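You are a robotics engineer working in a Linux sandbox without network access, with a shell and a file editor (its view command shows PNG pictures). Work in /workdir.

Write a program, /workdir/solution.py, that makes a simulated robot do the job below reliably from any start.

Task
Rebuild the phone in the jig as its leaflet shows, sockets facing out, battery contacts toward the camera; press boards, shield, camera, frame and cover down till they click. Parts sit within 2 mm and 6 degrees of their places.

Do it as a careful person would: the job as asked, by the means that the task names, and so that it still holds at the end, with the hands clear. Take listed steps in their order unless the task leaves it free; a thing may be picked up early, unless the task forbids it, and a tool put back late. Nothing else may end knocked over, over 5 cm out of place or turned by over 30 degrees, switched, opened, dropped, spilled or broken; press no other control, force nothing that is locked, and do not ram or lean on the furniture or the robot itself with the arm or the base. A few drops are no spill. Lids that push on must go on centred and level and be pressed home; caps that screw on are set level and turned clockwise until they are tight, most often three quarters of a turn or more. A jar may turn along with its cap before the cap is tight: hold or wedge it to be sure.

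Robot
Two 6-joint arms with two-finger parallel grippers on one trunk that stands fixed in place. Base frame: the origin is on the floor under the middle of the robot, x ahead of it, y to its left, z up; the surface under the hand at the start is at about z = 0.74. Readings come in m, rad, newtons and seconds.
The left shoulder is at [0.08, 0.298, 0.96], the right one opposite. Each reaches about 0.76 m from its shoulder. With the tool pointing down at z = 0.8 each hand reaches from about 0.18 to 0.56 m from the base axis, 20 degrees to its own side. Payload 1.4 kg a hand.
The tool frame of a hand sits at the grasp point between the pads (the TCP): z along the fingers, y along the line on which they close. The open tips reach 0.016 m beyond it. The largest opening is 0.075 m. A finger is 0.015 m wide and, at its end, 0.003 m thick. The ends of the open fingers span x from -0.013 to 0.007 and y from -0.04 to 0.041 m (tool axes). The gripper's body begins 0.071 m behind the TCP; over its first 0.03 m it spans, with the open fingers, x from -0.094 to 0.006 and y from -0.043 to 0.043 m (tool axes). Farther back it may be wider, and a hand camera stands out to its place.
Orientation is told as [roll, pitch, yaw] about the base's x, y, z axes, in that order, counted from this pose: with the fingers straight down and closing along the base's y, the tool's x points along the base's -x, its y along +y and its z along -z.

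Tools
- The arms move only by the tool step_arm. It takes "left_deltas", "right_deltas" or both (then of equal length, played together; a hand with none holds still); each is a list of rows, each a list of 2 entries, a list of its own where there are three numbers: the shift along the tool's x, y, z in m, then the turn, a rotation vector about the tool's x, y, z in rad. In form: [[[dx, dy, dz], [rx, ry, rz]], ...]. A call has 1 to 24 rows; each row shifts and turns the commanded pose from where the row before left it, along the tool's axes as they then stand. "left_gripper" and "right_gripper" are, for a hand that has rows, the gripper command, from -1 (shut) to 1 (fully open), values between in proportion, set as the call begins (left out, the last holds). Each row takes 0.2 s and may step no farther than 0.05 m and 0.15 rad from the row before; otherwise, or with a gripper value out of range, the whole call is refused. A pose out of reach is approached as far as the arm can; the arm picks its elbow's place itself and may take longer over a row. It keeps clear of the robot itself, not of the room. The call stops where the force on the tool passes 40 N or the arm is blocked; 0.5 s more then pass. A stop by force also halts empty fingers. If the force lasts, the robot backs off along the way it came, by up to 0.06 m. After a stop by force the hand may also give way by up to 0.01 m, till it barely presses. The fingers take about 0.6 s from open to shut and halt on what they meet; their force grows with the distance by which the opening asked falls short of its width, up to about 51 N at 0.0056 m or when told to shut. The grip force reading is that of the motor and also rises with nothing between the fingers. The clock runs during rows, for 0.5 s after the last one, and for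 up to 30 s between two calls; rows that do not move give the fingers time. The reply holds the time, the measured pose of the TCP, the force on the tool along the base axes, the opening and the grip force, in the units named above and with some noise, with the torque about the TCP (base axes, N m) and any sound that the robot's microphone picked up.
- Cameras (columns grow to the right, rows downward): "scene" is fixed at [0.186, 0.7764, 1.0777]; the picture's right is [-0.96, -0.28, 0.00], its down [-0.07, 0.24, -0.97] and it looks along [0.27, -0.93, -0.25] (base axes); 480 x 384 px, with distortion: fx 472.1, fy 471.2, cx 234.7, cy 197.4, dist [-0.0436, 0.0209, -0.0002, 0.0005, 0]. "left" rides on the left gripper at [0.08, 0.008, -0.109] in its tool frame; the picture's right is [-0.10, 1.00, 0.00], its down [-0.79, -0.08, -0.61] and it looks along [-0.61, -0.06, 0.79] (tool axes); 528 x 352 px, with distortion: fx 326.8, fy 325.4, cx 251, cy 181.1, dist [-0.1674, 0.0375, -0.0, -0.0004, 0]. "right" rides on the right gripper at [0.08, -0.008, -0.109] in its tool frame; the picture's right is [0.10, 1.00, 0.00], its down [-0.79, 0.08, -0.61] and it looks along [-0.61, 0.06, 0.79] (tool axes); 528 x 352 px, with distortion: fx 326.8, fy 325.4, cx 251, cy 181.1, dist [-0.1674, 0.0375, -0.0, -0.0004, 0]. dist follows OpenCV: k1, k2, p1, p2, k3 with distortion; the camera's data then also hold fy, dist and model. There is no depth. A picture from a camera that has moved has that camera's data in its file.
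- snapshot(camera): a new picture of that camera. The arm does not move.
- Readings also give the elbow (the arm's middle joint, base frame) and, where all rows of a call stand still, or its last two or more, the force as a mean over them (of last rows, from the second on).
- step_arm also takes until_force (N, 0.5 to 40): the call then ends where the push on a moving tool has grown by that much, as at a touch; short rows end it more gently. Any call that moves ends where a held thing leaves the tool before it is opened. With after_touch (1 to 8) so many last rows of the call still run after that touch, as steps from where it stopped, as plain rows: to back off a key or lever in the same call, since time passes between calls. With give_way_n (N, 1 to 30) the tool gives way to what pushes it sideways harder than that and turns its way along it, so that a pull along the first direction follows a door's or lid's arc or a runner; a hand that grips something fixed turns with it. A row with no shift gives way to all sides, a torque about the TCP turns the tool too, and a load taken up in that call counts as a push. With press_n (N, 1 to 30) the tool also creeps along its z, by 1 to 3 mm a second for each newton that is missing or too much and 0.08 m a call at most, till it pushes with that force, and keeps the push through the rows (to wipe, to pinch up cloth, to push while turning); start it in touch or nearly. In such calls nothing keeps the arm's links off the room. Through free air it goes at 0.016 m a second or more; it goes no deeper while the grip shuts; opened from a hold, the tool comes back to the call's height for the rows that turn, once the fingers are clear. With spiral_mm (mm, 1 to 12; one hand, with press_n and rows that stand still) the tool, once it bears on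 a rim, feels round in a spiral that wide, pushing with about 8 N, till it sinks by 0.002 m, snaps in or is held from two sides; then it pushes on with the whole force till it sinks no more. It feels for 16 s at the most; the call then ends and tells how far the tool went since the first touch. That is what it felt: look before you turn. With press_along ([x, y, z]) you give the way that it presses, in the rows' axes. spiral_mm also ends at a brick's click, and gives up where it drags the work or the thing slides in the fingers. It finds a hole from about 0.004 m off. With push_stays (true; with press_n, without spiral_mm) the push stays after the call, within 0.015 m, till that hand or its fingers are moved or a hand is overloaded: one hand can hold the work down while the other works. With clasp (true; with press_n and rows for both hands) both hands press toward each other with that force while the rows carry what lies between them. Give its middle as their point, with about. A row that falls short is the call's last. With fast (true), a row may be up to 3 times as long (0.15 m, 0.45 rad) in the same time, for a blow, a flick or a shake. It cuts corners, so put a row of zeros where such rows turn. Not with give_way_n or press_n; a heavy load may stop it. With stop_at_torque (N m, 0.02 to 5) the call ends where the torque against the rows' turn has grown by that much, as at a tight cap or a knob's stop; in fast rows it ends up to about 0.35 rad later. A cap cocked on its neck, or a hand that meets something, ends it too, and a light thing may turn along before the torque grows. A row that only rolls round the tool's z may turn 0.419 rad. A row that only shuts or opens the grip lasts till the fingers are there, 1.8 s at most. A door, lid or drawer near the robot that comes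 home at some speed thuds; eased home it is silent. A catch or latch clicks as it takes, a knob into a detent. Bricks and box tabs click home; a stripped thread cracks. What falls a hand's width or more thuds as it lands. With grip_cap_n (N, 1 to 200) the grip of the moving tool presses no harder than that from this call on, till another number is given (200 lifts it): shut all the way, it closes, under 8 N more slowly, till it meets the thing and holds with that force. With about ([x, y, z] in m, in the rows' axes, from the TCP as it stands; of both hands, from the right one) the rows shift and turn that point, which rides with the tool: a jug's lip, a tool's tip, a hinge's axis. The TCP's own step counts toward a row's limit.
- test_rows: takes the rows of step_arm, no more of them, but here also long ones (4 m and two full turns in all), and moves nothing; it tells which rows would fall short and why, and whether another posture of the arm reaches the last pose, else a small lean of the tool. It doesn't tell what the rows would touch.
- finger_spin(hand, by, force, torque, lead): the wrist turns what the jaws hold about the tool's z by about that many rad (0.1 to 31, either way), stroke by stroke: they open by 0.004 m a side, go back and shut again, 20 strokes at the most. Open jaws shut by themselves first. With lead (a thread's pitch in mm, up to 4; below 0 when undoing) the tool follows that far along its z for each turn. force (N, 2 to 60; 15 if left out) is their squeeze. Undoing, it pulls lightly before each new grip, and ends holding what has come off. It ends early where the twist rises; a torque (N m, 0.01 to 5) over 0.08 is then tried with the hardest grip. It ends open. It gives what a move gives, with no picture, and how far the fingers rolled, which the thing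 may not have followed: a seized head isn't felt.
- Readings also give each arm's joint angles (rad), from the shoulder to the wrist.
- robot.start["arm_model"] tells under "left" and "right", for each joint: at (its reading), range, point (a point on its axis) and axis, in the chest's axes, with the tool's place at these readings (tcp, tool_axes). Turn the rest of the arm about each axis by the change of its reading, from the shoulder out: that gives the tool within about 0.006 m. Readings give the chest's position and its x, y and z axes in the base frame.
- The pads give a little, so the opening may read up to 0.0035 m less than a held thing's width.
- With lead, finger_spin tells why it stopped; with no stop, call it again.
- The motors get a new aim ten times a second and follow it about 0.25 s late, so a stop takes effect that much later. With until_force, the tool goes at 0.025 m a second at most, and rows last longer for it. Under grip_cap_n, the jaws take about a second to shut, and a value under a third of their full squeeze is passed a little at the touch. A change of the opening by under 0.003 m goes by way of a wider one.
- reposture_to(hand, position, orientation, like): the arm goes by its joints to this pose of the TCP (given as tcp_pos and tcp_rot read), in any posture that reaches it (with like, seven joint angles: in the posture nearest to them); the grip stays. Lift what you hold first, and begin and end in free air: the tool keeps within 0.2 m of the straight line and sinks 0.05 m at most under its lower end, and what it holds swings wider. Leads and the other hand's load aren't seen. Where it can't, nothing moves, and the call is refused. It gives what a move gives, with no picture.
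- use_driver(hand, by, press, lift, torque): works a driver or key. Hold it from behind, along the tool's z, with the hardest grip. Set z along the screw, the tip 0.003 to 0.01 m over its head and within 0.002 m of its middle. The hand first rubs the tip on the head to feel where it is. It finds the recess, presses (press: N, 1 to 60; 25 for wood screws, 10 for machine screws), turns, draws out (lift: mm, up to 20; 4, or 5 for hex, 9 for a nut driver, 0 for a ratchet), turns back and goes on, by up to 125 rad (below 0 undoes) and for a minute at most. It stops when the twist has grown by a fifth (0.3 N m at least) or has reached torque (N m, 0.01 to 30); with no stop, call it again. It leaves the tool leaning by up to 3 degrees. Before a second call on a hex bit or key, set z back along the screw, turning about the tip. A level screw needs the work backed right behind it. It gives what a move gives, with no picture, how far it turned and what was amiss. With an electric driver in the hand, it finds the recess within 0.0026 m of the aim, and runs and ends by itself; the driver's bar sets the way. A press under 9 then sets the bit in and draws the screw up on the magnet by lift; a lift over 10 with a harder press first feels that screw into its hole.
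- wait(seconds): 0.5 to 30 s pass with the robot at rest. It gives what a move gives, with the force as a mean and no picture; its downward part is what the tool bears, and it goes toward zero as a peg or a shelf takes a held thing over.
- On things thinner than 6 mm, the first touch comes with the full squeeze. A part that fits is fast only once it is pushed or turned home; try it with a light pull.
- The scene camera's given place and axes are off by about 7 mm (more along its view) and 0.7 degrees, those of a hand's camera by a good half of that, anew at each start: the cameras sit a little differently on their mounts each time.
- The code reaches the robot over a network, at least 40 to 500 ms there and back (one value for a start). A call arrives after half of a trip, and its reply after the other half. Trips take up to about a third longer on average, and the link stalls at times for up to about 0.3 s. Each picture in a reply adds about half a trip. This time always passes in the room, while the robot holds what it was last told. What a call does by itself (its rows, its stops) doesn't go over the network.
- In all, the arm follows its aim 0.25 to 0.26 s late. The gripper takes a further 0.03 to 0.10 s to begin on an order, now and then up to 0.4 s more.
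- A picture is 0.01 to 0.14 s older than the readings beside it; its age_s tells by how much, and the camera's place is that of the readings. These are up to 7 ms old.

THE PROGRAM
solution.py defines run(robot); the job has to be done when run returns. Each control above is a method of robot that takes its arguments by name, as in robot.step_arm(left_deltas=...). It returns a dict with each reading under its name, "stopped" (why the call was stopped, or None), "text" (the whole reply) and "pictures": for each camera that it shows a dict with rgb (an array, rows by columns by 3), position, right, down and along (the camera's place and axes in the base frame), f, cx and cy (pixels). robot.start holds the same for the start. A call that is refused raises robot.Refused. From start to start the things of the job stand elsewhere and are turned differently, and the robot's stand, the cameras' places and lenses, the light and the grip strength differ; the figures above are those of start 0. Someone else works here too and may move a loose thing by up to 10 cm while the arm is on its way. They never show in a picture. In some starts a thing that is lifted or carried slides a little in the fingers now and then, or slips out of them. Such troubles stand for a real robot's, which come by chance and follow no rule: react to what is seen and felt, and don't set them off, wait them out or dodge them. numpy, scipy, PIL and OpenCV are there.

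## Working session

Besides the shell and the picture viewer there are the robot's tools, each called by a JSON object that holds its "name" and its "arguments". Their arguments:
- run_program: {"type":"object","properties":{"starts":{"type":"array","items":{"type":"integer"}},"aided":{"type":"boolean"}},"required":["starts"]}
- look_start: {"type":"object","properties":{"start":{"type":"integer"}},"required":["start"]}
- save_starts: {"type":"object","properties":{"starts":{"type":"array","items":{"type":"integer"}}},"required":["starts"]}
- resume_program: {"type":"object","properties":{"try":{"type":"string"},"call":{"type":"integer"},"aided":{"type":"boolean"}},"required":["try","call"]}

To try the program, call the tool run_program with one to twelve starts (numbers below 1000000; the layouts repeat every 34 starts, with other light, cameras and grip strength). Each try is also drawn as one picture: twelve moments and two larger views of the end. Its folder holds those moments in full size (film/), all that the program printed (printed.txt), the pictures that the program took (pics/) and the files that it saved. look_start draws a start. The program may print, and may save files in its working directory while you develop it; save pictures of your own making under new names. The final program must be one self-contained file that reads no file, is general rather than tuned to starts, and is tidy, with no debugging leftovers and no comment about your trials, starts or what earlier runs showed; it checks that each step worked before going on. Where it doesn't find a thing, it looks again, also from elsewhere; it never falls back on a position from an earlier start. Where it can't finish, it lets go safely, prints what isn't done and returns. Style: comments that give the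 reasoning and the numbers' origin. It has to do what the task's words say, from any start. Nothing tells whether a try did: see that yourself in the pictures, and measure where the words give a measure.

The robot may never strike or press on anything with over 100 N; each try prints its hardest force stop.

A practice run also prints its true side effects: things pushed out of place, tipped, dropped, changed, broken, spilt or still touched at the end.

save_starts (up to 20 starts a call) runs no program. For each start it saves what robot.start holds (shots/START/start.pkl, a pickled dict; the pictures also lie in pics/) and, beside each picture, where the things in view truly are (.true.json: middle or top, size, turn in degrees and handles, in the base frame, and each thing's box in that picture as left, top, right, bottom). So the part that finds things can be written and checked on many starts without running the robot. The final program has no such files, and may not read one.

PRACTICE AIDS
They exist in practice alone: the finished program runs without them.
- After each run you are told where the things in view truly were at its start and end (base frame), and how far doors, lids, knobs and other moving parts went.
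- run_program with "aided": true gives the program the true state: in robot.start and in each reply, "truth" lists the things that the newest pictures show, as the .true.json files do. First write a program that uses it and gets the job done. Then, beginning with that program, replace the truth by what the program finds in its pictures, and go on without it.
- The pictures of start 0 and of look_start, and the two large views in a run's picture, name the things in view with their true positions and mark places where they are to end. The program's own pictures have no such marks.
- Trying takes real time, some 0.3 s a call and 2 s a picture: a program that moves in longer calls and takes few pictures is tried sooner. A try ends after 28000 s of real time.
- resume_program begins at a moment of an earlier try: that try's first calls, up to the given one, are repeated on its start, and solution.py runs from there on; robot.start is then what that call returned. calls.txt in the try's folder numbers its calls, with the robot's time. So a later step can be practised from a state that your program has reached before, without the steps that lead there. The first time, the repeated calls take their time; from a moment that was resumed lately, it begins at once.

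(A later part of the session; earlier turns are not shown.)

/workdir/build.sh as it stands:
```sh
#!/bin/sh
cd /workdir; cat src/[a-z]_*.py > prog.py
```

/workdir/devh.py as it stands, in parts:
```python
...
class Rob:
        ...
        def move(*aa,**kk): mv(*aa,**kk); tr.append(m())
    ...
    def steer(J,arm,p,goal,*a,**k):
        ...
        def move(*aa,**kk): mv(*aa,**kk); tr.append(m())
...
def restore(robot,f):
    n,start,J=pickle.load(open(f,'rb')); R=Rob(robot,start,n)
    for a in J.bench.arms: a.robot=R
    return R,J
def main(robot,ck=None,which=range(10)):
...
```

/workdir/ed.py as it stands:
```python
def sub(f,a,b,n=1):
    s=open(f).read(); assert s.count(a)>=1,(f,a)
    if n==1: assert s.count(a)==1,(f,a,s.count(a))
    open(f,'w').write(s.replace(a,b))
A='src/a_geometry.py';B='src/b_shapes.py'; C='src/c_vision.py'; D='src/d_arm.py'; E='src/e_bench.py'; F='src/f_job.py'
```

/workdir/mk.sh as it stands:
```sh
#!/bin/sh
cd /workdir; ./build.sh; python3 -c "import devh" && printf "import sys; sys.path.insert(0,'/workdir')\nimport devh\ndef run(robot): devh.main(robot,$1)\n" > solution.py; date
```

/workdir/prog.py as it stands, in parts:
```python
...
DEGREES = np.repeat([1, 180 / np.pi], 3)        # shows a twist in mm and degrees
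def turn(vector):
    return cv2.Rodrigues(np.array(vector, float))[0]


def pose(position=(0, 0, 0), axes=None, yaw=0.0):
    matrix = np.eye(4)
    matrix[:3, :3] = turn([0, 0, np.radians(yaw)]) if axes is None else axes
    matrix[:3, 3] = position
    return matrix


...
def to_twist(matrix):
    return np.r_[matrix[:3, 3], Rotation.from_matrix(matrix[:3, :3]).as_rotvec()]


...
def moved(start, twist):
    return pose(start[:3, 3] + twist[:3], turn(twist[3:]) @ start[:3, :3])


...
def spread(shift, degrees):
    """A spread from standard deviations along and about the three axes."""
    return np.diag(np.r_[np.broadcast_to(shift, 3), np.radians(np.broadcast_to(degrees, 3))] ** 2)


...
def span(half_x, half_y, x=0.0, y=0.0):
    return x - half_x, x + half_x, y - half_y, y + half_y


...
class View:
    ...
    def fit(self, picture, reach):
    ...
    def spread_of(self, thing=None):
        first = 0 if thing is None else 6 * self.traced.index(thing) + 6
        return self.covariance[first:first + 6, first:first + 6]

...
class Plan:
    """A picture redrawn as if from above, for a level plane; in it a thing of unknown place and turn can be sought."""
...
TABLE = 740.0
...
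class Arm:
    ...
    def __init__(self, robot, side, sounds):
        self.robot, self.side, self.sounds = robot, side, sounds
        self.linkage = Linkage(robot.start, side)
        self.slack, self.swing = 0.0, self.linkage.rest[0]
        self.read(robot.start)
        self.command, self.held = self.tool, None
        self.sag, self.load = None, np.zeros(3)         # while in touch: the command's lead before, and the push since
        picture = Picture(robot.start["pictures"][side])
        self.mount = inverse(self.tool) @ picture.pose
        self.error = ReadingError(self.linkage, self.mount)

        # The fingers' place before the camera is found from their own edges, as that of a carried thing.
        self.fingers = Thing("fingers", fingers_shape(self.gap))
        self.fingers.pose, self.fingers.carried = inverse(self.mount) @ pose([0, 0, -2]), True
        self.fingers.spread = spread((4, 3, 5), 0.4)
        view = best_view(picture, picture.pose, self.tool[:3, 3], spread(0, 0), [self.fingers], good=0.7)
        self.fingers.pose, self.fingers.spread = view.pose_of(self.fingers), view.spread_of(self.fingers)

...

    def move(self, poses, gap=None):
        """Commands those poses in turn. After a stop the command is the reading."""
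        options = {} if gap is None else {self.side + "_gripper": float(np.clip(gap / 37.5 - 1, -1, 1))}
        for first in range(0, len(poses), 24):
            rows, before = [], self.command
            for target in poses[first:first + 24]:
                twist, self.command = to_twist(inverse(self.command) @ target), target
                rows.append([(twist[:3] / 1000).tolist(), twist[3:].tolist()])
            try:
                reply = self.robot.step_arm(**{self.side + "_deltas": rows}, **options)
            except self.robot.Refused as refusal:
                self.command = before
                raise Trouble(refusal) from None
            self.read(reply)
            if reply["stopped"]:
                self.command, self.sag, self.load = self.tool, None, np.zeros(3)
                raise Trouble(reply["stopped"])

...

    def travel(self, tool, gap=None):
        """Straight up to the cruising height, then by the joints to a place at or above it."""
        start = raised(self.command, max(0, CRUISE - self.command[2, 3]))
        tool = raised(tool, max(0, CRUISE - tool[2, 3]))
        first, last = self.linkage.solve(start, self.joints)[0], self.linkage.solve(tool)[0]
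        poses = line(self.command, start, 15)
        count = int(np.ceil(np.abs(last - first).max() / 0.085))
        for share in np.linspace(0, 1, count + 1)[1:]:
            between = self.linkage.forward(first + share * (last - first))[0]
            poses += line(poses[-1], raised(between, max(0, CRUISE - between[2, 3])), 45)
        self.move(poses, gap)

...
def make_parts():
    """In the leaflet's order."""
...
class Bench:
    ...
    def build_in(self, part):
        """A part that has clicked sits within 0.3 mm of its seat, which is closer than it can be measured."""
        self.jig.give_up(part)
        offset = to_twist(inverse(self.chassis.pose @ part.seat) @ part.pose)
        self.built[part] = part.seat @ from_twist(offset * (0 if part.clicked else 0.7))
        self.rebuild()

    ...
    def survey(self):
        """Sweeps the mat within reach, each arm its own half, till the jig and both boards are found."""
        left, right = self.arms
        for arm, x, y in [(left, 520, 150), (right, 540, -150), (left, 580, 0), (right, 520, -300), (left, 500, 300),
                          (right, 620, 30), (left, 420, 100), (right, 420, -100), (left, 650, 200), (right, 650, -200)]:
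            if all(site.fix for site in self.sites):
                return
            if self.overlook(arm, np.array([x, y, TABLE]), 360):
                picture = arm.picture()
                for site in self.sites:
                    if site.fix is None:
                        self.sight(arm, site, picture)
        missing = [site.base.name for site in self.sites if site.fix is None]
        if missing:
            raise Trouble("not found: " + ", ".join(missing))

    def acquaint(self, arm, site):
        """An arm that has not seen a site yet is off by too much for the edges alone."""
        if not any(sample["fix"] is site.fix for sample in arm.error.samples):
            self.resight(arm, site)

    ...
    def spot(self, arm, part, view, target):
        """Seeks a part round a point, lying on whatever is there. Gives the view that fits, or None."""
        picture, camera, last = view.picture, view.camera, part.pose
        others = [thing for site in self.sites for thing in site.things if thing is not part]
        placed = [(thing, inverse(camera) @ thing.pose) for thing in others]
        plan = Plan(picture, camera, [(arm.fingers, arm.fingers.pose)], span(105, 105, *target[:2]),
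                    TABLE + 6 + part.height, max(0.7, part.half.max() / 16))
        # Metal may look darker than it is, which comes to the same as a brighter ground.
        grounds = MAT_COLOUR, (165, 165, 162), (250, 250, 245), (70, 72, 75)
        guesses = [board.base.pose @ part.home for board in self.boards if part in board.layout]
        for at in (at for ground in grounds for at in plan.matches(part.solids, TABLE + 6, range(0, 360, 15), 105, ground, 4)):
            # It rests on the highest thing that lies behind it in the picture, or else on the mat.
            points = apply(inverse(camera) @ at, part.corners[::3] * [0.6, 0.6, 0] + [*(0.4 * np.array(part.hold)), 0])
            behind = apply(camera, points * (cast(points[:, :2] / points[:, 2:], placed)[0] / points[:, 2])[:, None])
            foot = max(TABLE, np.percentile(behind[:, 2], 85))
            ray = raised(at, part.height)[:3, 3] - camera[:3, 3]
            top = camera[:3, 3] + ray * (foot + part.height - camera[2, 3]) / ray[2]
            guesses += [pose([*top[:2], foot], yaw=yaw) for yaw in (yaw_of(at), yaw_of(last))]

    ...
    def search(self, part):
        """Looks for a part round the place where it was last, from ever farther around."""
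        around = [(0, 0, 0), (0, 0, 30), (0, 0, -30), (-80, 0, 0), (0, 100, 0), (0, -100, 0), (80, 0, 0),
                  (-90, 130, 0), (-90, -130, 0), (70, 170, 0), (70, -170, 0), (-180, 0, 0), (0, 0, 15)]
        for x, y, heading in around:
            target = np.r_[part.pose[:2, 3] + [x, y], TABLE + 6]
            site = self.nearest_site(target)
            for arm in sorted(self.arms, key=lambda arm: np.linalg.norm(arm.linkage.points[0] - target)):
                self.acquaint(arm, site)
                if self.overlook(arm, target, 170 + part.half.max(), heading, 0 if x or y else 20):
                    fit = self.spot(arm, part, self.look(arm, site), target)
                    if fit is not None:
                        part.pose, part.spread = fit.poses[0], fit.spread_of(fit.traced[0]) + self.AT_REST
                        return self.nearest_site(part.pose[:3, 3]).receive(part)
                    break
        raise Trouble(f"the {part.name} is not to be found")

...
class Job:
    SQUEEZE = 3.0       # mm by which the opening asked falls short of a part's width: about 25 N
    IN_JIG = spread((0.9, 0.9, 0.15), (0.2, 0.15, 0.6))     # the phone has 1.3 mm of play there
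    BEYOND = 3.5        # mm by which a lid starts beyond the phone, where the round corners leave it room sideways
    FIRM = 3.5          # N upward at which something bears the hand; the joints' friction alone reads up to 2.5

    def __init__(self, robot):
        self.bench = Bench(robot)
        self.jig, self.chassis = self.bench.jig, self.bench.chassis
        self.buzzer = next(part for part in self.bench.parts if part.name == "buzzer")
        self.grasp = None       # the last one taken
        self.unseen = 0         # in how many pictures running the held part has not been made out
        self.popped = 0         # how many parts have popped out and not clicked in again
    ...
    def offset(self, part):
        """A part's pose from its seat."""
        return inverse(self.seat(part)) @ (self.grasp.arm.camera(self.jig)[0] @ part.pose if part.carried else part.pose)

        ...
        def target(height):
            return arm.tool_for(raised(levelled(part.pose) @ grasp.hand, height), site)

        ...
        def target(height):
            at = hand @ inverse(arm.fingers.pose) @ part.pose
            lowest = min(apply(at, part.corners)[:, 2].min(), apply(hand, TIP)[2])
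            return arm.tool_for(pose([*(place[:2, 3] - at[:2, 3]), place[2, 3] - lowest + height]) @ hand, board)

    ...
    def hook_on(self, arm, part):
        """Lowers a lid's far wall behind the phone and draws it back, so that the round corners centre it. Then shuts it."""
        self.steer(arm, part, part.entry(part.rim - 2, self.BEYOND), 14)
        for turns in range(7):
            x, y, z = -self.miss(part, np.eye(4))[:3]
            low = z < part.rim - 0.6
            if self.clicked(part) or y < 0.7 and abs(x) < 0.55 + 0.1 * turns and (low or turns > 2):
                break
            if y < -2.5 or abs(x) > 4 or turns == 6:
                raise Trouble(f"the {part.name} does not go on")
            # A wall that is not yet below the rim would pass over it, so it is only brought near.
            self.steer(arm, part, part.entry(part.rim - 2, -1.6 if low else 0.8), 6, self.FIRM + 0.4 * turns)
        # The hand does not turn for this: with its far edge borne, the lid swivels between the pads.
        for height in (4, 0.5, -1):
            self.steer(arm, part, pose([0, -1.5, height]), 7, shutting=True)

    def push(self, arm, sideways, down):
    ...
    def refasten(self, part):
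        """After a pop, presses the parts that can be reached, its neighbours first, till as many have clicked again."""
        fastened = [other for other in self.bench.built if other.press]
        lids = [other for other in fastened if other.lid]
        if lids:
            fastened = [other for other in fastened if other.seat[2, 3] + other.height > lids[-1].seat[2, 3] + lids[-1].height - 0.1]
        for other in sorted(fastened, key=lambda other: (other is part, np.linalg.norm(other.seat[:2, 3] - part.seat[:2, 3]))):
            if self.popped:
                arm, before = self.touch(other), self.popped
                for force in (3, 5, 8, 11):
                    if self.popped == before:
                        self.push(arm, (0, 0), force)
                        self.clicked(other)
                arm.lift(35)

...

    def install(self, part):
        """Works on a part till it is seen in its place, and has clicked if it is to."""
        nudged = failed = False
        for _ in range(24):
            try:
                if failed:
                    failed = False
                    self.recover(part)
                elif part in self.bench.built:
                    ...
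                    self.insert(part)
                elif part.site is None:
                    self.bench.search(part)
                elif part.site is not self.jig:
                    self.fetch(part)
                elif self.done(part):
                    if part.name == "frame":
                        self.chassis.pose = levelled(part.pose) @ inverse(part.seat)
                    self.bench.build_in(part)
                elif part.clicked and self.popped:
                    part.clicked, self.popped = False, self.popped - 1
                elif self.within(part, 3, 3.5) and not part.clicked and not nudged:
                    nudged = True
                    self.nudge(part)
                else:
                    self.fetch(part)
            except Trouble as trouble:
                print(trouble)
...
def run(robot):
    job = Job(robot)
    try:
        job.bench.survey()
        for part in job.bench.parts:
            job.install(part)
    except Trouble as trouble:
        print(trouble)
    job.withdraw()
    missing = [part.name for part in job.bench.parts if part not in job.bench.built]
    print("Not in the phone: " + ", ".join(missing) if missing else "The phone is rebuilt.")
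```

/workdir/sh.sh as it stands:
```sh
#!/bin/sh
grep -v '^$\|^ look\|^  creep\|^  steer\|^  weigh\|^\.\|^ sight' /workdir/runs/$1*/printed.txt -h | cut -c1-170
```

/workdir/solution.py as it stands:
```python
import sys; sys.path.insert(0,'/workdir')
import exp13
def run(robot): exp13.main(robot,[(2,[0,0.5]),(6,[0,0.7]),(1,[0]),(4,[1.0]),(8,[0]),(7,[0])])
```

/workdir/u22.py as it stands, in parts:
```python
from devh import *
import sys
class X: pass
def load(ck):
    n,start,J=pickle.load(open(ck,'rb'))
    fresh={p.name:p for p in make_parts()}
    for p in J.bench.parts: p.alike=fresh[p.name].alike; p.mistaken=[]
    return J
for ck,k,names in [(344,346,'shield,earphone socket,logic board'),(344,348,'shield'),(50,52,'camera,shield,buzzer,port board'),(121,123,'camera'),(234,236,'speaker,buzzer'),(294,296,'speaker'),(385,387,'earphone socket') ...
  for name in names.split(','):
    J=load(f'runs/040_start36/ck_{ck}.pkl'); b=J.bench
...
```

```bash
cd /workdir; cat > e1.py <<'EOF'
from ed import *
sub(E,'''        plan = Plan(picture, camera, [(arm.fingers, arm.fingers.pose)], span(105, 105, *target[:2]),
                    TABLE + 6 + part.height, max(0.7, part.half.max() / 16))
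''','''        hiding = [(arm.fingers, arm.fingers.pose)] + [(thing, at) for thing, at in placed if isinstance(thing, Part)]
        plan = Plan(picture, camera, hiding, span(105, 105, *target[:2]), TABLE + 6 + part.height, max(0.7, part.half.max() / 16))
''')
sub(E,'range(0, 360, 15), 105, ground, 4)):','range(0, 360, 15), 70, ground, 5)):')
EOF
python3 e1.py; ./build.sh; python3 u22.py
```

```text
346 shield 6.5s last [501. 184. 792.] -126 None
346 earphone socket 5.4s last [497. 290. 754.] -124 (array([497. , 290.4, 753.2]), -124, 3, '16.4 0.70')
346 logic board 6.8s last [535. 251. 754.] -124 (array([535.2, 251.4, 754.1]), -124, 1, '32.2 0.52')
348 shield 6.2s last [501. 184. 792.] -126 None
52 camera 5.9s last [470. 254. 799.] -126 (array([471.5, 250.1, 753.3]), -113, 3, '11.8 0.56')
52 shield 6.4s last [503. 177. 752.] -124 (array([502.6, 177.5, 754. ]), -123, 2, '7.3 0.55')
52 buzzer 4.5s last [443. 211. 754.] -124 (array([442.7, 210.7, 753.2]), -124, 3, '5.6 0.47')
52 port board 8.2s last [451. 304. 754.] -124 (array([451. , 304.1, 753.5]), -124, 1, '19.9 0.53')
123 camera 6.3s last [524. 129. 807.] -96 (array([528.9, 148.2, 739.7]), -85, 1, '15.1 0.70')
236 speaker 6.3s last [413. 256. 796.] -125 (array([414.7, 251.3, 752.7]), -124, 1, '31.9 0.84')
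236 buzzer 6.3s last [443. 211. 754.] -124 (array([443. , 210.6, 753.1]), -125, 1, '10.8 0.67')
296 speaker 5.6s last [470.  92. 804.] -94 (array([464.4, 128.7, 740.6]), -176, 0, '29.2 0.89')
387 earphone socket 5.2s last [560.  59. 818.] -94 (array([560. ,  57.7, 767.9]), -95, 4, '12.2 0.70')
442 battery 6.9s last [320. -80. 793.] -27 (array([337.1, -91.1, 753. ]), -23, 0, '78.5 0.91')
508 frame 10.0s last [432. -86. 795.] -117 (array([453.6, -84.7, 751.3]), -114, 3, '130.3 0.73')
```

```bash
cd /workdir; cat > e1.py <<'EOF'
from ed import *
sub(E,'part.pose, part.spread = fit.poses[0], fit.spread_of(fit.traced[0]) + self.AT_REST','part.pose, part.spread = fit.poses[0], spread((1.5, 1.5, 1), (2, 2, 8))')
sub(F,'''                    self.bench.build_in(part)
                elif part.clicked and''','''                    self.report(part)
                    self.bench.build_in(part)
                elif part.clicked and''')
sub(F,'''    def install(self, part):''','''    def report(self, part):
        miss = DEGREES * to_twist(self.offset(part))
        angle = np.linalg.norm(miss[3:5] if part is self.buzzer else miss[3:])
        print(f"The {part.name} {'has clicked in' if part.clicked else 'lies'} {np.linalg.norm(miss[:3]):.1f} mm and {angle:.1f} degrees off its place.")

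    def install(self, part):''')
sub(F,'''            if self.popped:
                arm, before''','''            if self.popped:
                print(f"Something has popped; pressing the {other.name} again.")
                arm, before''')
sub(F,'''    print("Not in the phone: " + ", ".join(missing) if missing else "The phone is rebuilt.")
''','''    if missing:
        print("Not in the phone: " + ", ".join(missing))
    if job.popped:
        print("A part has popped and has not clicked in again.")
    if not missing and not job.popped:
        print("The phone is rebuilt.")
''')
EOF
python3 e1.py; ./build.sh; cp prog.py solution.py; python3 -c "import solution"
```

```text
(no output)
```

{"name": "run_program", "arguments": {"starts": [40]}}

```text
start 40: the program ran to its end; ended at 717 s after 693 calls; force stops 0; side effects: none; picture: runs/041_start40/film.png
truly, at the start (base frame, m): blue earphone socket middle [0.495, 0.286, 0.756], turned -63.0 degrees; round gold buzzer motor middle [0.538, 0.2, 0.756], turned -63.0 degrees; black ringer speaker middle [0.489, 0.196, 0.756], turned -63.0 degrees; slim black battery middle [0.459, -0.169, 0.757], turned 32.0 degrees; teal logic board middle [0.547, 0.301, 0.756], turned -63.0 degrees; silver shield cover middle [0.598, 0.237, 0.753], turned -63.0 degrees; square camera module middle [0.516, 0.243, 0.758], turned -63.0 degrees; green port board middle [0.46, 0.253, 0.756], turned -63.0 degrees; white middle frame middle [0.522, -0.076, 0.755], turned -58.0 degrees; red back cover middle [0.569, -0.155, 0.755], turned -58.0 degrees; stripped grey chassis middle [0.523, 0.048, 0.767], turned -90.0 degrees; grey parts board middle [0.524, -0.129, 0.749], turned -58.0 degrees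; cracked display middle [0.453, 0.453, 0.756], turned -90.0 degrees; white parts board middle [0.532, 0.242, 0.747], turned -63.0 degrees; black spares board middle [0.453, 0.453, 0.747], turned -90.0 degrees; red scrap tray middle [0.578, 0.438, 0.75], turned -90.0 degrees
truly, at the end (base frame, m): teal logic board middle [0.532, 0.048, 0.77], turned -90.0 degrees; square camera module middle [0.569, 0.048, 0.771], turned -90.0 degrees; white middle frame middle [0.523, 0.048, 0.77], turned -90.0 degrees; red back cover middle [0.523, 0.048, 0.773], turned -90.0 degrees; black spares board middle [0.453, 0.453, 0.747], turned -90.0 degrees; white parts board middle [0.532, 0.242, 0.747], turned -63.0 degrees; grey parts board middle [0.524, -0.129, 0.749], turned -58.0 degrees; red scrap tray middle [0.578, 0.438, 0.75], turned -90.0 degrees
The logic board has clicked in 0.2 mm and 0.8 degrees off its place.
The shield has clicked in 0.1 mm and 2.9 degrees off its place.
The camera has clicked in 0.3 mm and 2.6 degrees off its place.
The buzzer lies 0.2 mm and 6.4 degrees off its place.
The earphone socket lies 0.5 mm and 0.3 degrees off its place.
The port board has clicked in 0.2 mm and 2.3 degrees off its place.
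The speaker lies 0.2 mm and 0.5 degrees off its place.
The frame has clicked in 0.0 mm and 0.1 degrees off its place.
Something has popped; pressing the camera again.
The battery lies 1.0 mm and 1.0 degrees off its place.
The cover has clicked in 0.9 mm and 0.7 degrees off its place.
The phone is rebuilt.
```

View /workdir/runs/041_start40/film.png

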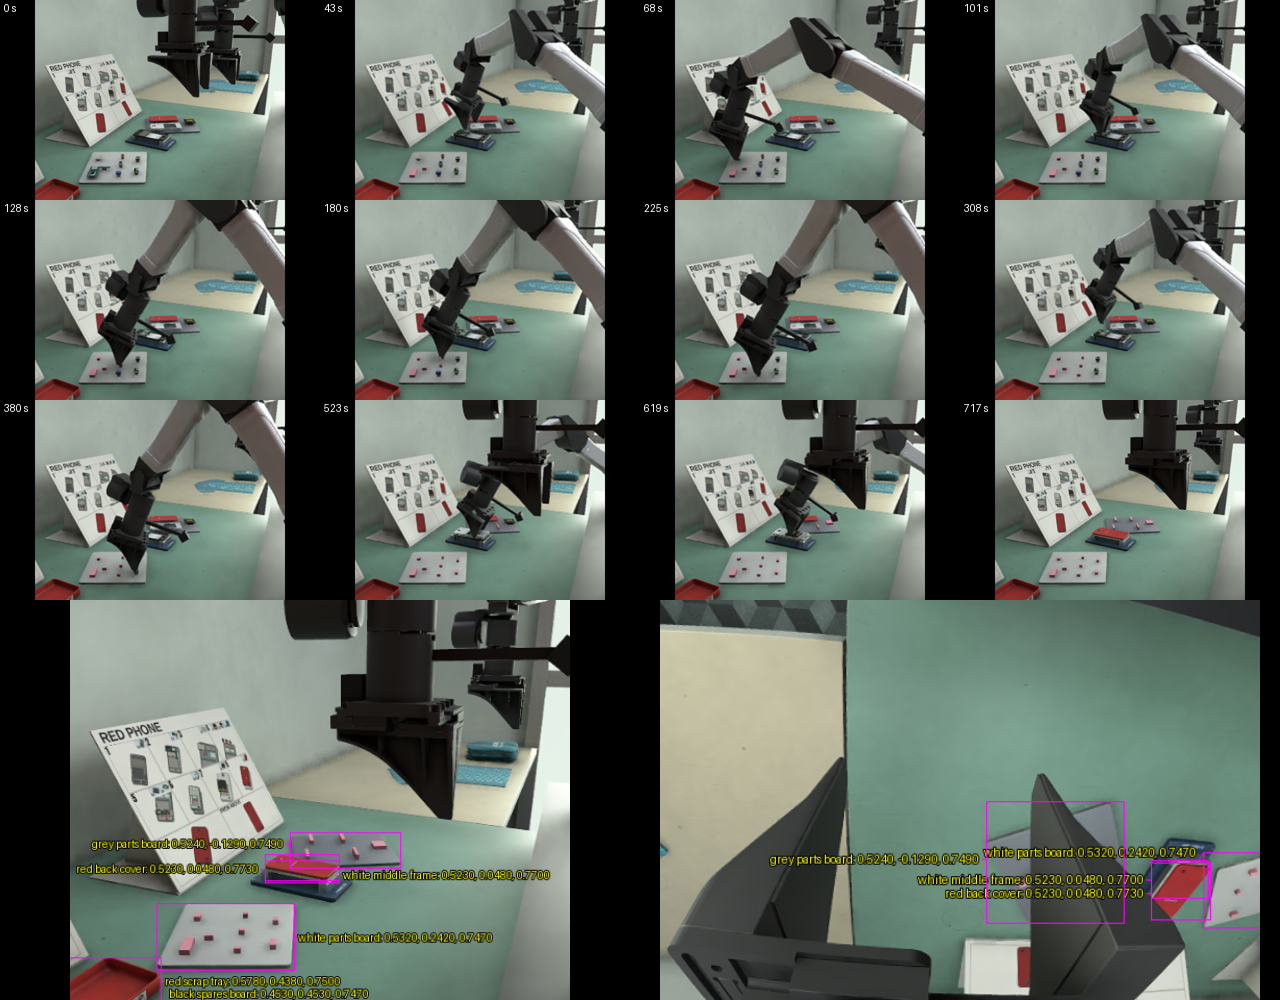

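```bash
cd /workdir; cp prog.py solution_fallback.py; cp prog.py old/prog_041.py; head -3 runs/041_start40/calls.txt; ls runs/041_start40/pics | wc -l; ls runs/041_start40/pics | tail -4
```

```text
1 3.5 s step_arm
2 5.9 s step_arm
3 6.0 s snapshot
308
741_right.json
741_right.png
743_right.json
743_right.png
```

```bash
cd /workdir; awk '/def hook_on/,/def push/' old/prog_037.py; for r in 034 038; do echo == $r; grep -v '^$' runs/$r*/printed.txt | awk '/===== frame/,/^INSPECT/' | awk '/^hover/,/^INSPECT/' | grep '^\.look\|^hover\|^hooked\|INSPECT\|push\|heard' | cut -c1-130; done; for r in 034 039; do echo == $r; grep -v '^$' runs/$r*/printed.txt | awk '/===== cover/,/^END/' | awk '/^hover/,/^END/' | grep '^\.look\|^hover\|^hooked\|INSPECT\|push\|heard' | cut -c1-130; done
```

```text
    def hook_on(self, arm, part):
        """Lowers a lid's far wall behind the phone and draws it back, so that the round corners centre it. Then shuts it."""
        self.steer(arm, part, part.entry(part.rim - 2, self.BEYOND), 14)
        for turns in range(7):
            x, y, z = -self.miss(part, np.eye(4))[:3]
            low = z < part.rim - 0.6
            if self.clicked(part) or y < 0.7 and abs(x) < 0.55 + 0.1 * turns and (low or turns > 2):
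                break
            if y < -2.5 or abs(x) > 4 or turns == 6:
                raise Trouble(f"the {part.name} does not go on")
            # A wall that is not yet below the rim would pass over it, so it is only brought near.
            self.steer(arm, part, part.entry(part.rim - 2, -1.6 if low else 0.8), 6, self.FIRM + 0.4 * turns)
        for slant, height in ((0.4, 0.3), (0, -0.3), (0, -1)):
            self.steer(arm, part, part.entry(height, -1, slant), 6)

    def push(self, arm, sideways, down):
== 034
hover[406]  edge [-0.1  2.1  3.1 -6.6 -0.5 -0.1] F [-0.3 -1.5  1.2] tips [ -0.2 -27.7  -0.1] 58.0
.look[421]  edge [ 0.2  3.2 -4.4 -6.5 -0.6 -0.2] F [-3.6 -2.7  0.2] tips [ -0.2 -27.7  -0.1] 58.0
.look[428]  edge [ 0.7 -1.2 -5.5 -7.3 -0.6 -0.2] F [ 0.6  0.1 -1.1] tips [ -0.2 -27.7  -0.1] 58.0
.look[435]  edge [-0.2 -1.7 -5.3 -7.3 -0.5  0.1] F [7.5 4.5 0.5] tips [ -0.2 -27.7  -0.1] 58.0
.look[442]  edge [ 0.1 -1.  -4.8 -6.6 -1.3 -0.2] F [-5.2 -2.7 -0.9] tips [ -0.2 -27.7  -0.1] 58.0
.look[449]  edge [-0.3 -0.7 -5.8 -5.8 -2.2 -0.2] F [3.5 2.4 0.2] tips [ -0.2 -27.7  -0.1] 58.0
.look[456]  edge [-0.2 -0.7 -6.  -5.1 -2.3 -0.2] F [2.  0.9 0.8] tips [ -0.2 -27.7  -0.1] 58.0
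hooked[456]  edge [-0.2 -0.7 -6.  -5.1 -2.3 -0.2] F [2.  0.9 0.8] tips [ -0.2 -27.7  -0.1] 58.0
.push[457] [0 0] 1.5 edge [ 0.3 -1.2 -6.2 -5.1 -2.5 -0.3] F [-3.8 -3.5  0.9] tips [ -0.2 -27.7  -0.1] 58.0
.push[458] [0 0] 3 edge [ 0.5 -1.3 -7.  -5.1 -2.5 -0.3] F [1.3 0.2 1.2] tips [ -0.2 -27.7  -0.1] 58.0
.push[459] [0 0] 5 edge [ 0.5 -1.5 -7.6 -5.1 -2.5 -0.3] F [ 0.8 -2.   4.3] tips [ -0.2 -27.7  -0.1] 58.0
.push[460] [0 0] 8 edge [ 0.7 -1.6 -8.4 -5.1 -2.6 -0.3] F [-0.4 -0.2  7.6] tips [ -0.2 -27.7  -0.1] 58.0
INSPECT[469] frame [ 0.3 -3.   1.2 -0.2 -0.5  0.1] sd [0.2 0.2 0.1 0.1 0.1 0.2] False 0
== 038
hover[658]  edge [-0.9  3.2  2.9 -6.3 -0.2  0.1] F [-0.1  0.2 -0.8] tips [ -0.1 -28.5  -0.7] 58.2
.look[663]  edge [-0.3  3.1  1.1 -6.2 -0.3 -0. ] F [ 2.   1.4 -0.3] tips [ -0.1 -28.4  -0.7] 58.2
.look[670]  edge [ 1.  -0.4  0.3 -6.3 -0.5 -0.2] F [-4.9 -2.3 -0.3] tips [ -0.1 -28.4  -0.8] 58.2
.look[677]  edge [ 0.5 -0.5  0.5 -6.3 -0.4 -0.2] F [-1.6 -1.6 -1.5] tips [ -0.1 -28.3  -0.9] 58.2
.look[685]  edge [-0.3 -0.4 -0.1 -4.4 -0.4  0.5] F [-0.4 -1.  -0.1] tips [ -0.1 -28.3  -0.9] 58.2
.look[693]  edge [ 0.  -0.7  0.2 -3.  -0.2 -0.1] F [ 2.  -0.2  0.5] tips [ -0.1 -28.3  -0.9] 58.2
.look[701]  edge [-0.  -0.7  0.1 -1.  -0.  -0.2] F [ 2.9 -0.1  2. ] tips [ -0.1 -28.4  -0.9] 58.2
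hooked[701]  edge [-0.  -0.7  0.1 -1.  -0.  -0.2] F [ 2.9 -0.1  2. ] tips [ -0.1 -28.4  -0.9] 58.2
.push[702] [0 0] 1.5 edge [ 0.1 -0.8 -0.5 -1.  -0.  -0.2] F [2.7 0.5 3.1] tips [ -0.1 -28.4  -0.9] 58.2
   [703] t=646.2  ['heard: snap']
.push[703] [0 0] 3 edge [-0.2 -0.9 -2.3 -1.1 -0.  -0.1] F [-1.2 -2.6  3.1] tips [ -0.1 -28.4  -0.9] 58.2
INSPECT[709] frame [ 0.3 -0.1 -0.3 -0.2  0.  -0.1] sd [0.1 0.1 0.2 0.1 0.2 0.1] True 0
== 034
hover[666]  edge [-0.4  4.7  4.  -6.3 -0.1 -0.1] F [-3.3 -2.1  0.9] tips [ -0.  -29.9   0.5] 58.0
.look[675]  edge [-0.1  3.7 -0.1 -6.5 -0.3  0.1] F [1.2 1.5 0.6] tips [ -0.  -30.    0.5] 58.0
.look[682]  edge [-0.1 -0.5 -0.8 -7.2 -0.4 -0.1] F [ 1.9 -0.2 -0.6] tips [ -0.  -30.    0.5] 58.0
.look[689]  edge [ 0.1 -1.  -2.4 -6.6 -1.3 -0.1] F [-0.3 -1.4 -1.3] tips [ -0.  -30.    0.5] 58.0
.look[696]  edge [ 0.2 -0.8 -3.7 -5.6 -2.2 -0.2] F [ 6.4  2.8 -1.1] tips [ -0.  -30.    0.5] 58.0
.look[703]  edge [-0.3  1.4  0.3 -1.8 -2.4 -0.1] F [ 3.4  0.8 -0.1] tips [ -0.2 -29.9   0.2] 58.0
hooked[703]  edge [-0.3  1.4  0.3 -1.8 -2.4 -0.1] F [ 3.4  0.8 -0.1] tips [ -0.2 -29.9   0.2] 58.0
.push[704] [0 0] 1.5 edge [ 0.1  1.4 -0.5 -1.5 -2.8 -0.1] F [4.7 2.7 1.3] tips [ -0.2 -29.9   0.2] 58.0
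.push[705] [0 0] 3 edge [ 0.   1.2 -2.  -1.5 -2.8 -0. ] F [3.  0.  1.4] tips [ -0.2 -29.9   0.2] 58.0
.push[706] [0 0] 5 edge [ 0.2  1.  -2.5 -1.5 -2.8 -0. ] F [3.1 1.5 3.8] tips [ -0.2 -29.9   0.2] 58.0
.push[707] [0 0] 8 edge [ 0.5  0.3 -3.5 -1.6 -2.8 -0.1] F [ 1.8 -0.1  5. ] tips [ -0.2 -29.9   0.2] 58.0
INSPECT[714] cover [-0.1 -0.3  1.2 -0.  -0.2  0.4] sd [0.2 0.2 0.1 0.1 0.2 0.2] False 0
   [738] t=724.1  ['heard: snap']
.push[738] [0. 0.] 2.5 [ 3.  -1.2  1.7]
INSPECT[744] cover [-0.5 -0.4  0.  -0.5 -0.7  0.1] sd [0.1 0.1 0.2 0.1 0.2 0.1] True 0
== 039
hover[734]  edge [-1.1  3.9  7.2 -6.2 -0.1  0. ] F [ 5.4  3.7 -0.2] tips [ -0.1 -28.7   1.3] 58.0
.look[749]  edge [-0.6  3.6  2.3 -6.2 -0.1 -0. ] F [-1.9 -0.3  0.1] tips [ -0.1 -28.7   1.3] 58.0
.look[756]  edge [ 0.1  0.1  1.1 -7.  -0.4  0. ] F [-0.3 -1.2 -2. ] tips [ -0.1 -28.7   1.3] 58.0
.look[764]  edge [ 0.1  0.   0.6 -7.  -0.1 -0.3] F [ 3.9 -0.2  1.1] tips [ -0.1 -28.6   1.2] 58.0
.look[772]  edge [ 0.1 -0.2 -0.6 -5.8 -0.2 -0.1] F [-4.5 -3.1 -0.4] tips [ -0.2 -28.6   1.1] 58.0
.look[780]  edge [ 0.2 -0.3 -0.7 -3.2 -0.3 -0.1] F [4.3 1.3 1.3] tips [ -0.2 -28.6   1.1] 58.0
hooked[780]  edge [ 0.2 -0.3 -0.7 -3.2 -0.3 -0.1] F [4.3 1.3 1.3] tips [ -0.2 -28.6   1.1] 58.0
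.push[781] [0 0] 1.5 edge [ 0.8 -1.3 -3.6 -3.3 -0.3 -0.2] F [ 2.1 -1.4  1.2] tips [ -0.2 -28.6   1.1] 58.0
   [782] t=837.2  ['heard: snap']
.push[782] [0 0] 3 edge [ 0.9 -1.7 -6.1 -3.4 -0.4 -0.2] F [ 0.2 -1.8  2.9] tips [ -0.2 -28.6   1.1] 58.0
INSPECT[788] cover [ 0.4 -0.7  0.1 -0.5 -0.  -0.2] sd [0.1 0.1 0.2 0.1 0.2 0.1] True 0
```

```bash
cd /workdir; cat > e1.py <<'EOF'
from ed import *
sub(D,'''    def move(self, poses, gap=None):
        """Commands those poses in turn. After a stop the command is the reading."""
        options = {} if gap is None else {self.side + "_gripper": float(np.clip(gap / 37.5 - 1, -1, 1))}
''','''    def move(self, poses, gap=None, **options):
        """Commands those poses in turn. After a stop the command is the reading."""
        if gap is not None:
            options[self.side + "_gripper"] = float(np.clip(gap / 37.5 - 1, -1, 1))
        if gap is not None and self.eased:
            options["grip_cap_n"], self.eased = 200, False
''')
sub(D,'''    def travel(self''','''    def ease(self, force):
        """Squeezes with no more than that (N) till the fingers are moved."""
        self.move([self.command], grip_cap_n=force)
        self.eased = True

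    def travel(self''')
sub(D,'self.command, self.held = self.tool, None','self.command, self.held, self.eased = self.tool, None, False')
sub(F,'''        for height in (4, 0.5, -1):
            self.steer(arm, part, pose([0, -1.5, height]), 7, shutting=True)
''','''        # A light grip lets it do so easily; a hard one would lever that edge down on the camera and pop it.
        arm.ease(self.CAP)
        for height in (4, 0.5, -1):
            self.steer(arm, part, pose([0, self.PULL, height]), 7, shutting=True)
''')
sub(F,'''    FIRM = 3.5 ''','''    CAP, PULL = 9, -0.7
    FIRM = 3.5 ''')
sub('devh.py','''    for a in J.bench.arms: a.robot=R
''','''    for a in J.bench.arms: a.robot=R; a.__dict__.setdefault('eased',False)
    J.__dict__.setdefault('unseen',0)
    for p,q in zip(J.bench.parts,make_parts()):
        p.__dict__.setdefault('alike',q.alike); p.__dict__.setdefault('mistaken',[]); p.seat,p.rim=q.seat,q.rim
''')
EOF
python3 e1.py; ls runs/039_start3/ck*; ./mk.sh "'/workdir/runs/039_start3/ck_482.pkl',[7]"
```

```text
runs/039_start3/ck_156.pkl
runs/039_start3/ck_181.pkl
runs/039_start3/ck_203.pkl
runs/039_start3/ck_242.pkl
runs/039_start3/ck_25.pkl
runs/039_start3/ck_264.pkl
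runs/039_start3/ck_278.pkl
runs/039_start3/ck_355.pkl
runs/039_start3/ck_370.pkl
runs/039_start3/ck_399.pkl
runs/039_start3/ck_41.pkl
runs/039_start3/ck_414.pkl
runs/039_start3/ck_465.pkl
runs/039_start3/ck_482.pkl
runs/039_start3/ck_591.pkl
runs/039_start3/ck_6.pkl
runs/039_start3/ck_62.pkl
runs/039_start3/ck_630.pkl
runs/039_start3/ck_689.pkl
runs/039_start3/ck_717.pkl
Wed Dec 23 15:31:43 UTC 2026
```

{"name": "resume_program", "arguments": {"try": "039_start3", "call": 482, "aided": true}}

```text
start 3: the program ran to its end; ended at 595 s after 61 calls; force stops 0; side effects: none; picture: runs/042_start3/film.png
truly, at the start (base frame, m): blue earphone socket middle [0.535, 0.149, 0.756], turned -102.0 degrees; round gold buzzer motor middle [0.515, 0.055, 0.756], turned -102.0 degrees; black ringer speaker middle [0.474, 0.082, 0.756], turned -102.0 degrees; slim black battery middle [0.433, -0.29, 0.757], turned 31.0 degrees; teal logic board middle [0.585, 0.128, 0.756], turned -102.0 degrees; silver shield cover middle [0.585, 0.047, 0.753], turned -102.0 degrees; square camera module middle [0.525, 0.102, 0.758], turned -102.0 degrees; green port board middle [0.487, 0.145, 0.756], turned -102.0 degrees; white middle frame middle [0.498, -0.198, 0.755], turned -59.0 degrees; red back cover middle [0.543, -0.278, 0.755], turned -59.0 degrees; cracked display middle [0.503, 0.353, 0.756], turned -90.0 degrees; black spares board middle [0.503, 0.353, 0.747], turned -90.0 degrees; white parts board middle [0.537, 0.092, 0.747], turned -102.0 degrees; stripped grey chassis middle [0.573, -0.052, 0.767], turned -90.0 degrees; grey parts board middle [0.498, -0.252, 0.749], turned -59.0 degrees; red scrap tray middle [0.628, 0.338, 0.75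], turned -90.0 degrees
truly, at the end (base frame, m): blue earphone socket middle [0.619, -0.035, 0.77], turned -90.0 degrees; black ringer speaker middle [0.525, -0.067, 0.77], turned -90.0 degrees; slim black battery middle [0.433, -0.29, 0.757], turned 31.0 degrees; teal logic board middle [0.582, -0.052, 0.77], turned -90.0 degrees; square camera module middle [0.619, -0.052, 0.771], turned -89.0 degrees; green port board middle [0.525, -0.042, 0.77], turned -90.0 degrees; white middle frame middle [0.573, -0.052, 0.77], turned -90.0 degrees; red back cover middle [0.543, -0.278, 0.755], turned -59.0 degrees; stripped grey chassis middle [0.573, -0.052, 0.767], turned -90.0 degrees; white parts board middle [0.537, 0.092, 0.747], turned -102.0 degrees; grey parts board middle [0.498, -0.252, 0.749], turned -59.0 degrees; phone rebuild leaflet middle [0.844, -0.122, 0.873], turned -87.0 degrees; cracked display middle [0.503, 0.353, 0.756], turned -90.0 degrees; black spares board middle [0.503, 0.353, 0.747], turned -90.0 degrees; white key mat middle [0.534, 0.488, 0.778], turned -90.0 degrees; red scrap tray middle [0.628, 0.338, 0.75], turned -90.0 degrees
```

```bash
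cd /workdir; ls; ./sh.sh 042 | tail -60
```

```text
V2.pkl
__pycache__
ba.py
ba2.py
bc.py
build.sh
bz.py
dev.py
devh.py
e1.py
ed.py
exp1.py
exp10.py
exp11.py
exp12.py
exp13.py
exp2.py
exp3.py
exp4.py
exp5.py
exp6.py
exp7.py
exp8.py
exp9.py
greyV2.pkl
jigV2.pkl
kin.py
layouts.pkl
m_all.py
m_finger.py
mk.sh
models.py
mont.py
old
p1.py
p2.py
par.json
par2.json
par2a.json
pics
pm.py
prog.py
rect.py
runs
sh.sh
shots
solution.py
solution_fallback.py
src
start0
t24.py
t5.py
t_seek.py
t_seek2.py
tools.py
u1.py
u10.py
u11.py
u12.py
u13.py
u14.py
u15.py
u16.py
u17.py
u18.py
u19.py
u2.py
u20.py
u21.py
u22.py
u23.py
u24.py
u3.py
u4.py
u5.py
u6.py
u7.py
u8.py
u9.py
v
vis.py
whiteV3.pkl
zz.py
===== frame
hover[490]  edge [ 0.3  1.9  4.9 -6.1 -0.4 -0.3] F [-1.2 -0.9  1.6] tips [ -0.  -27.8  -0.6] 58.0
hooked[535]  edge [ 0.1 -0.3  1.2  0.4  0.1  0.1] F [2.  0.3 3.1] tips [  0.1 -27.9  -0.8] 58.2
   [536] t=586.8  ['heard: snap']
INSPECT[543] frame [-0.1  0.2 -0.3  0.  -0.1  0.2] sd [0.1 0.1 0.1 0.1 0.2 0.1] True 0
   TRUTH[543] frame xy [-0.1  0.1] yaw 0.0 tilt 0 [0.766, 0.774] chassis [0.573, -0.052, 0.767] -90.0
   TRUTH[543] buzzer xy [-0.1 -0.7] yaw 0.0 tilt 0 [0.767, 0.772] chassis [0.573, -0.052, 0.767] -90.0
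The frame has clicked in 0.0 mm and 0.1 degrees off its place.
END calls 543 real 98
```

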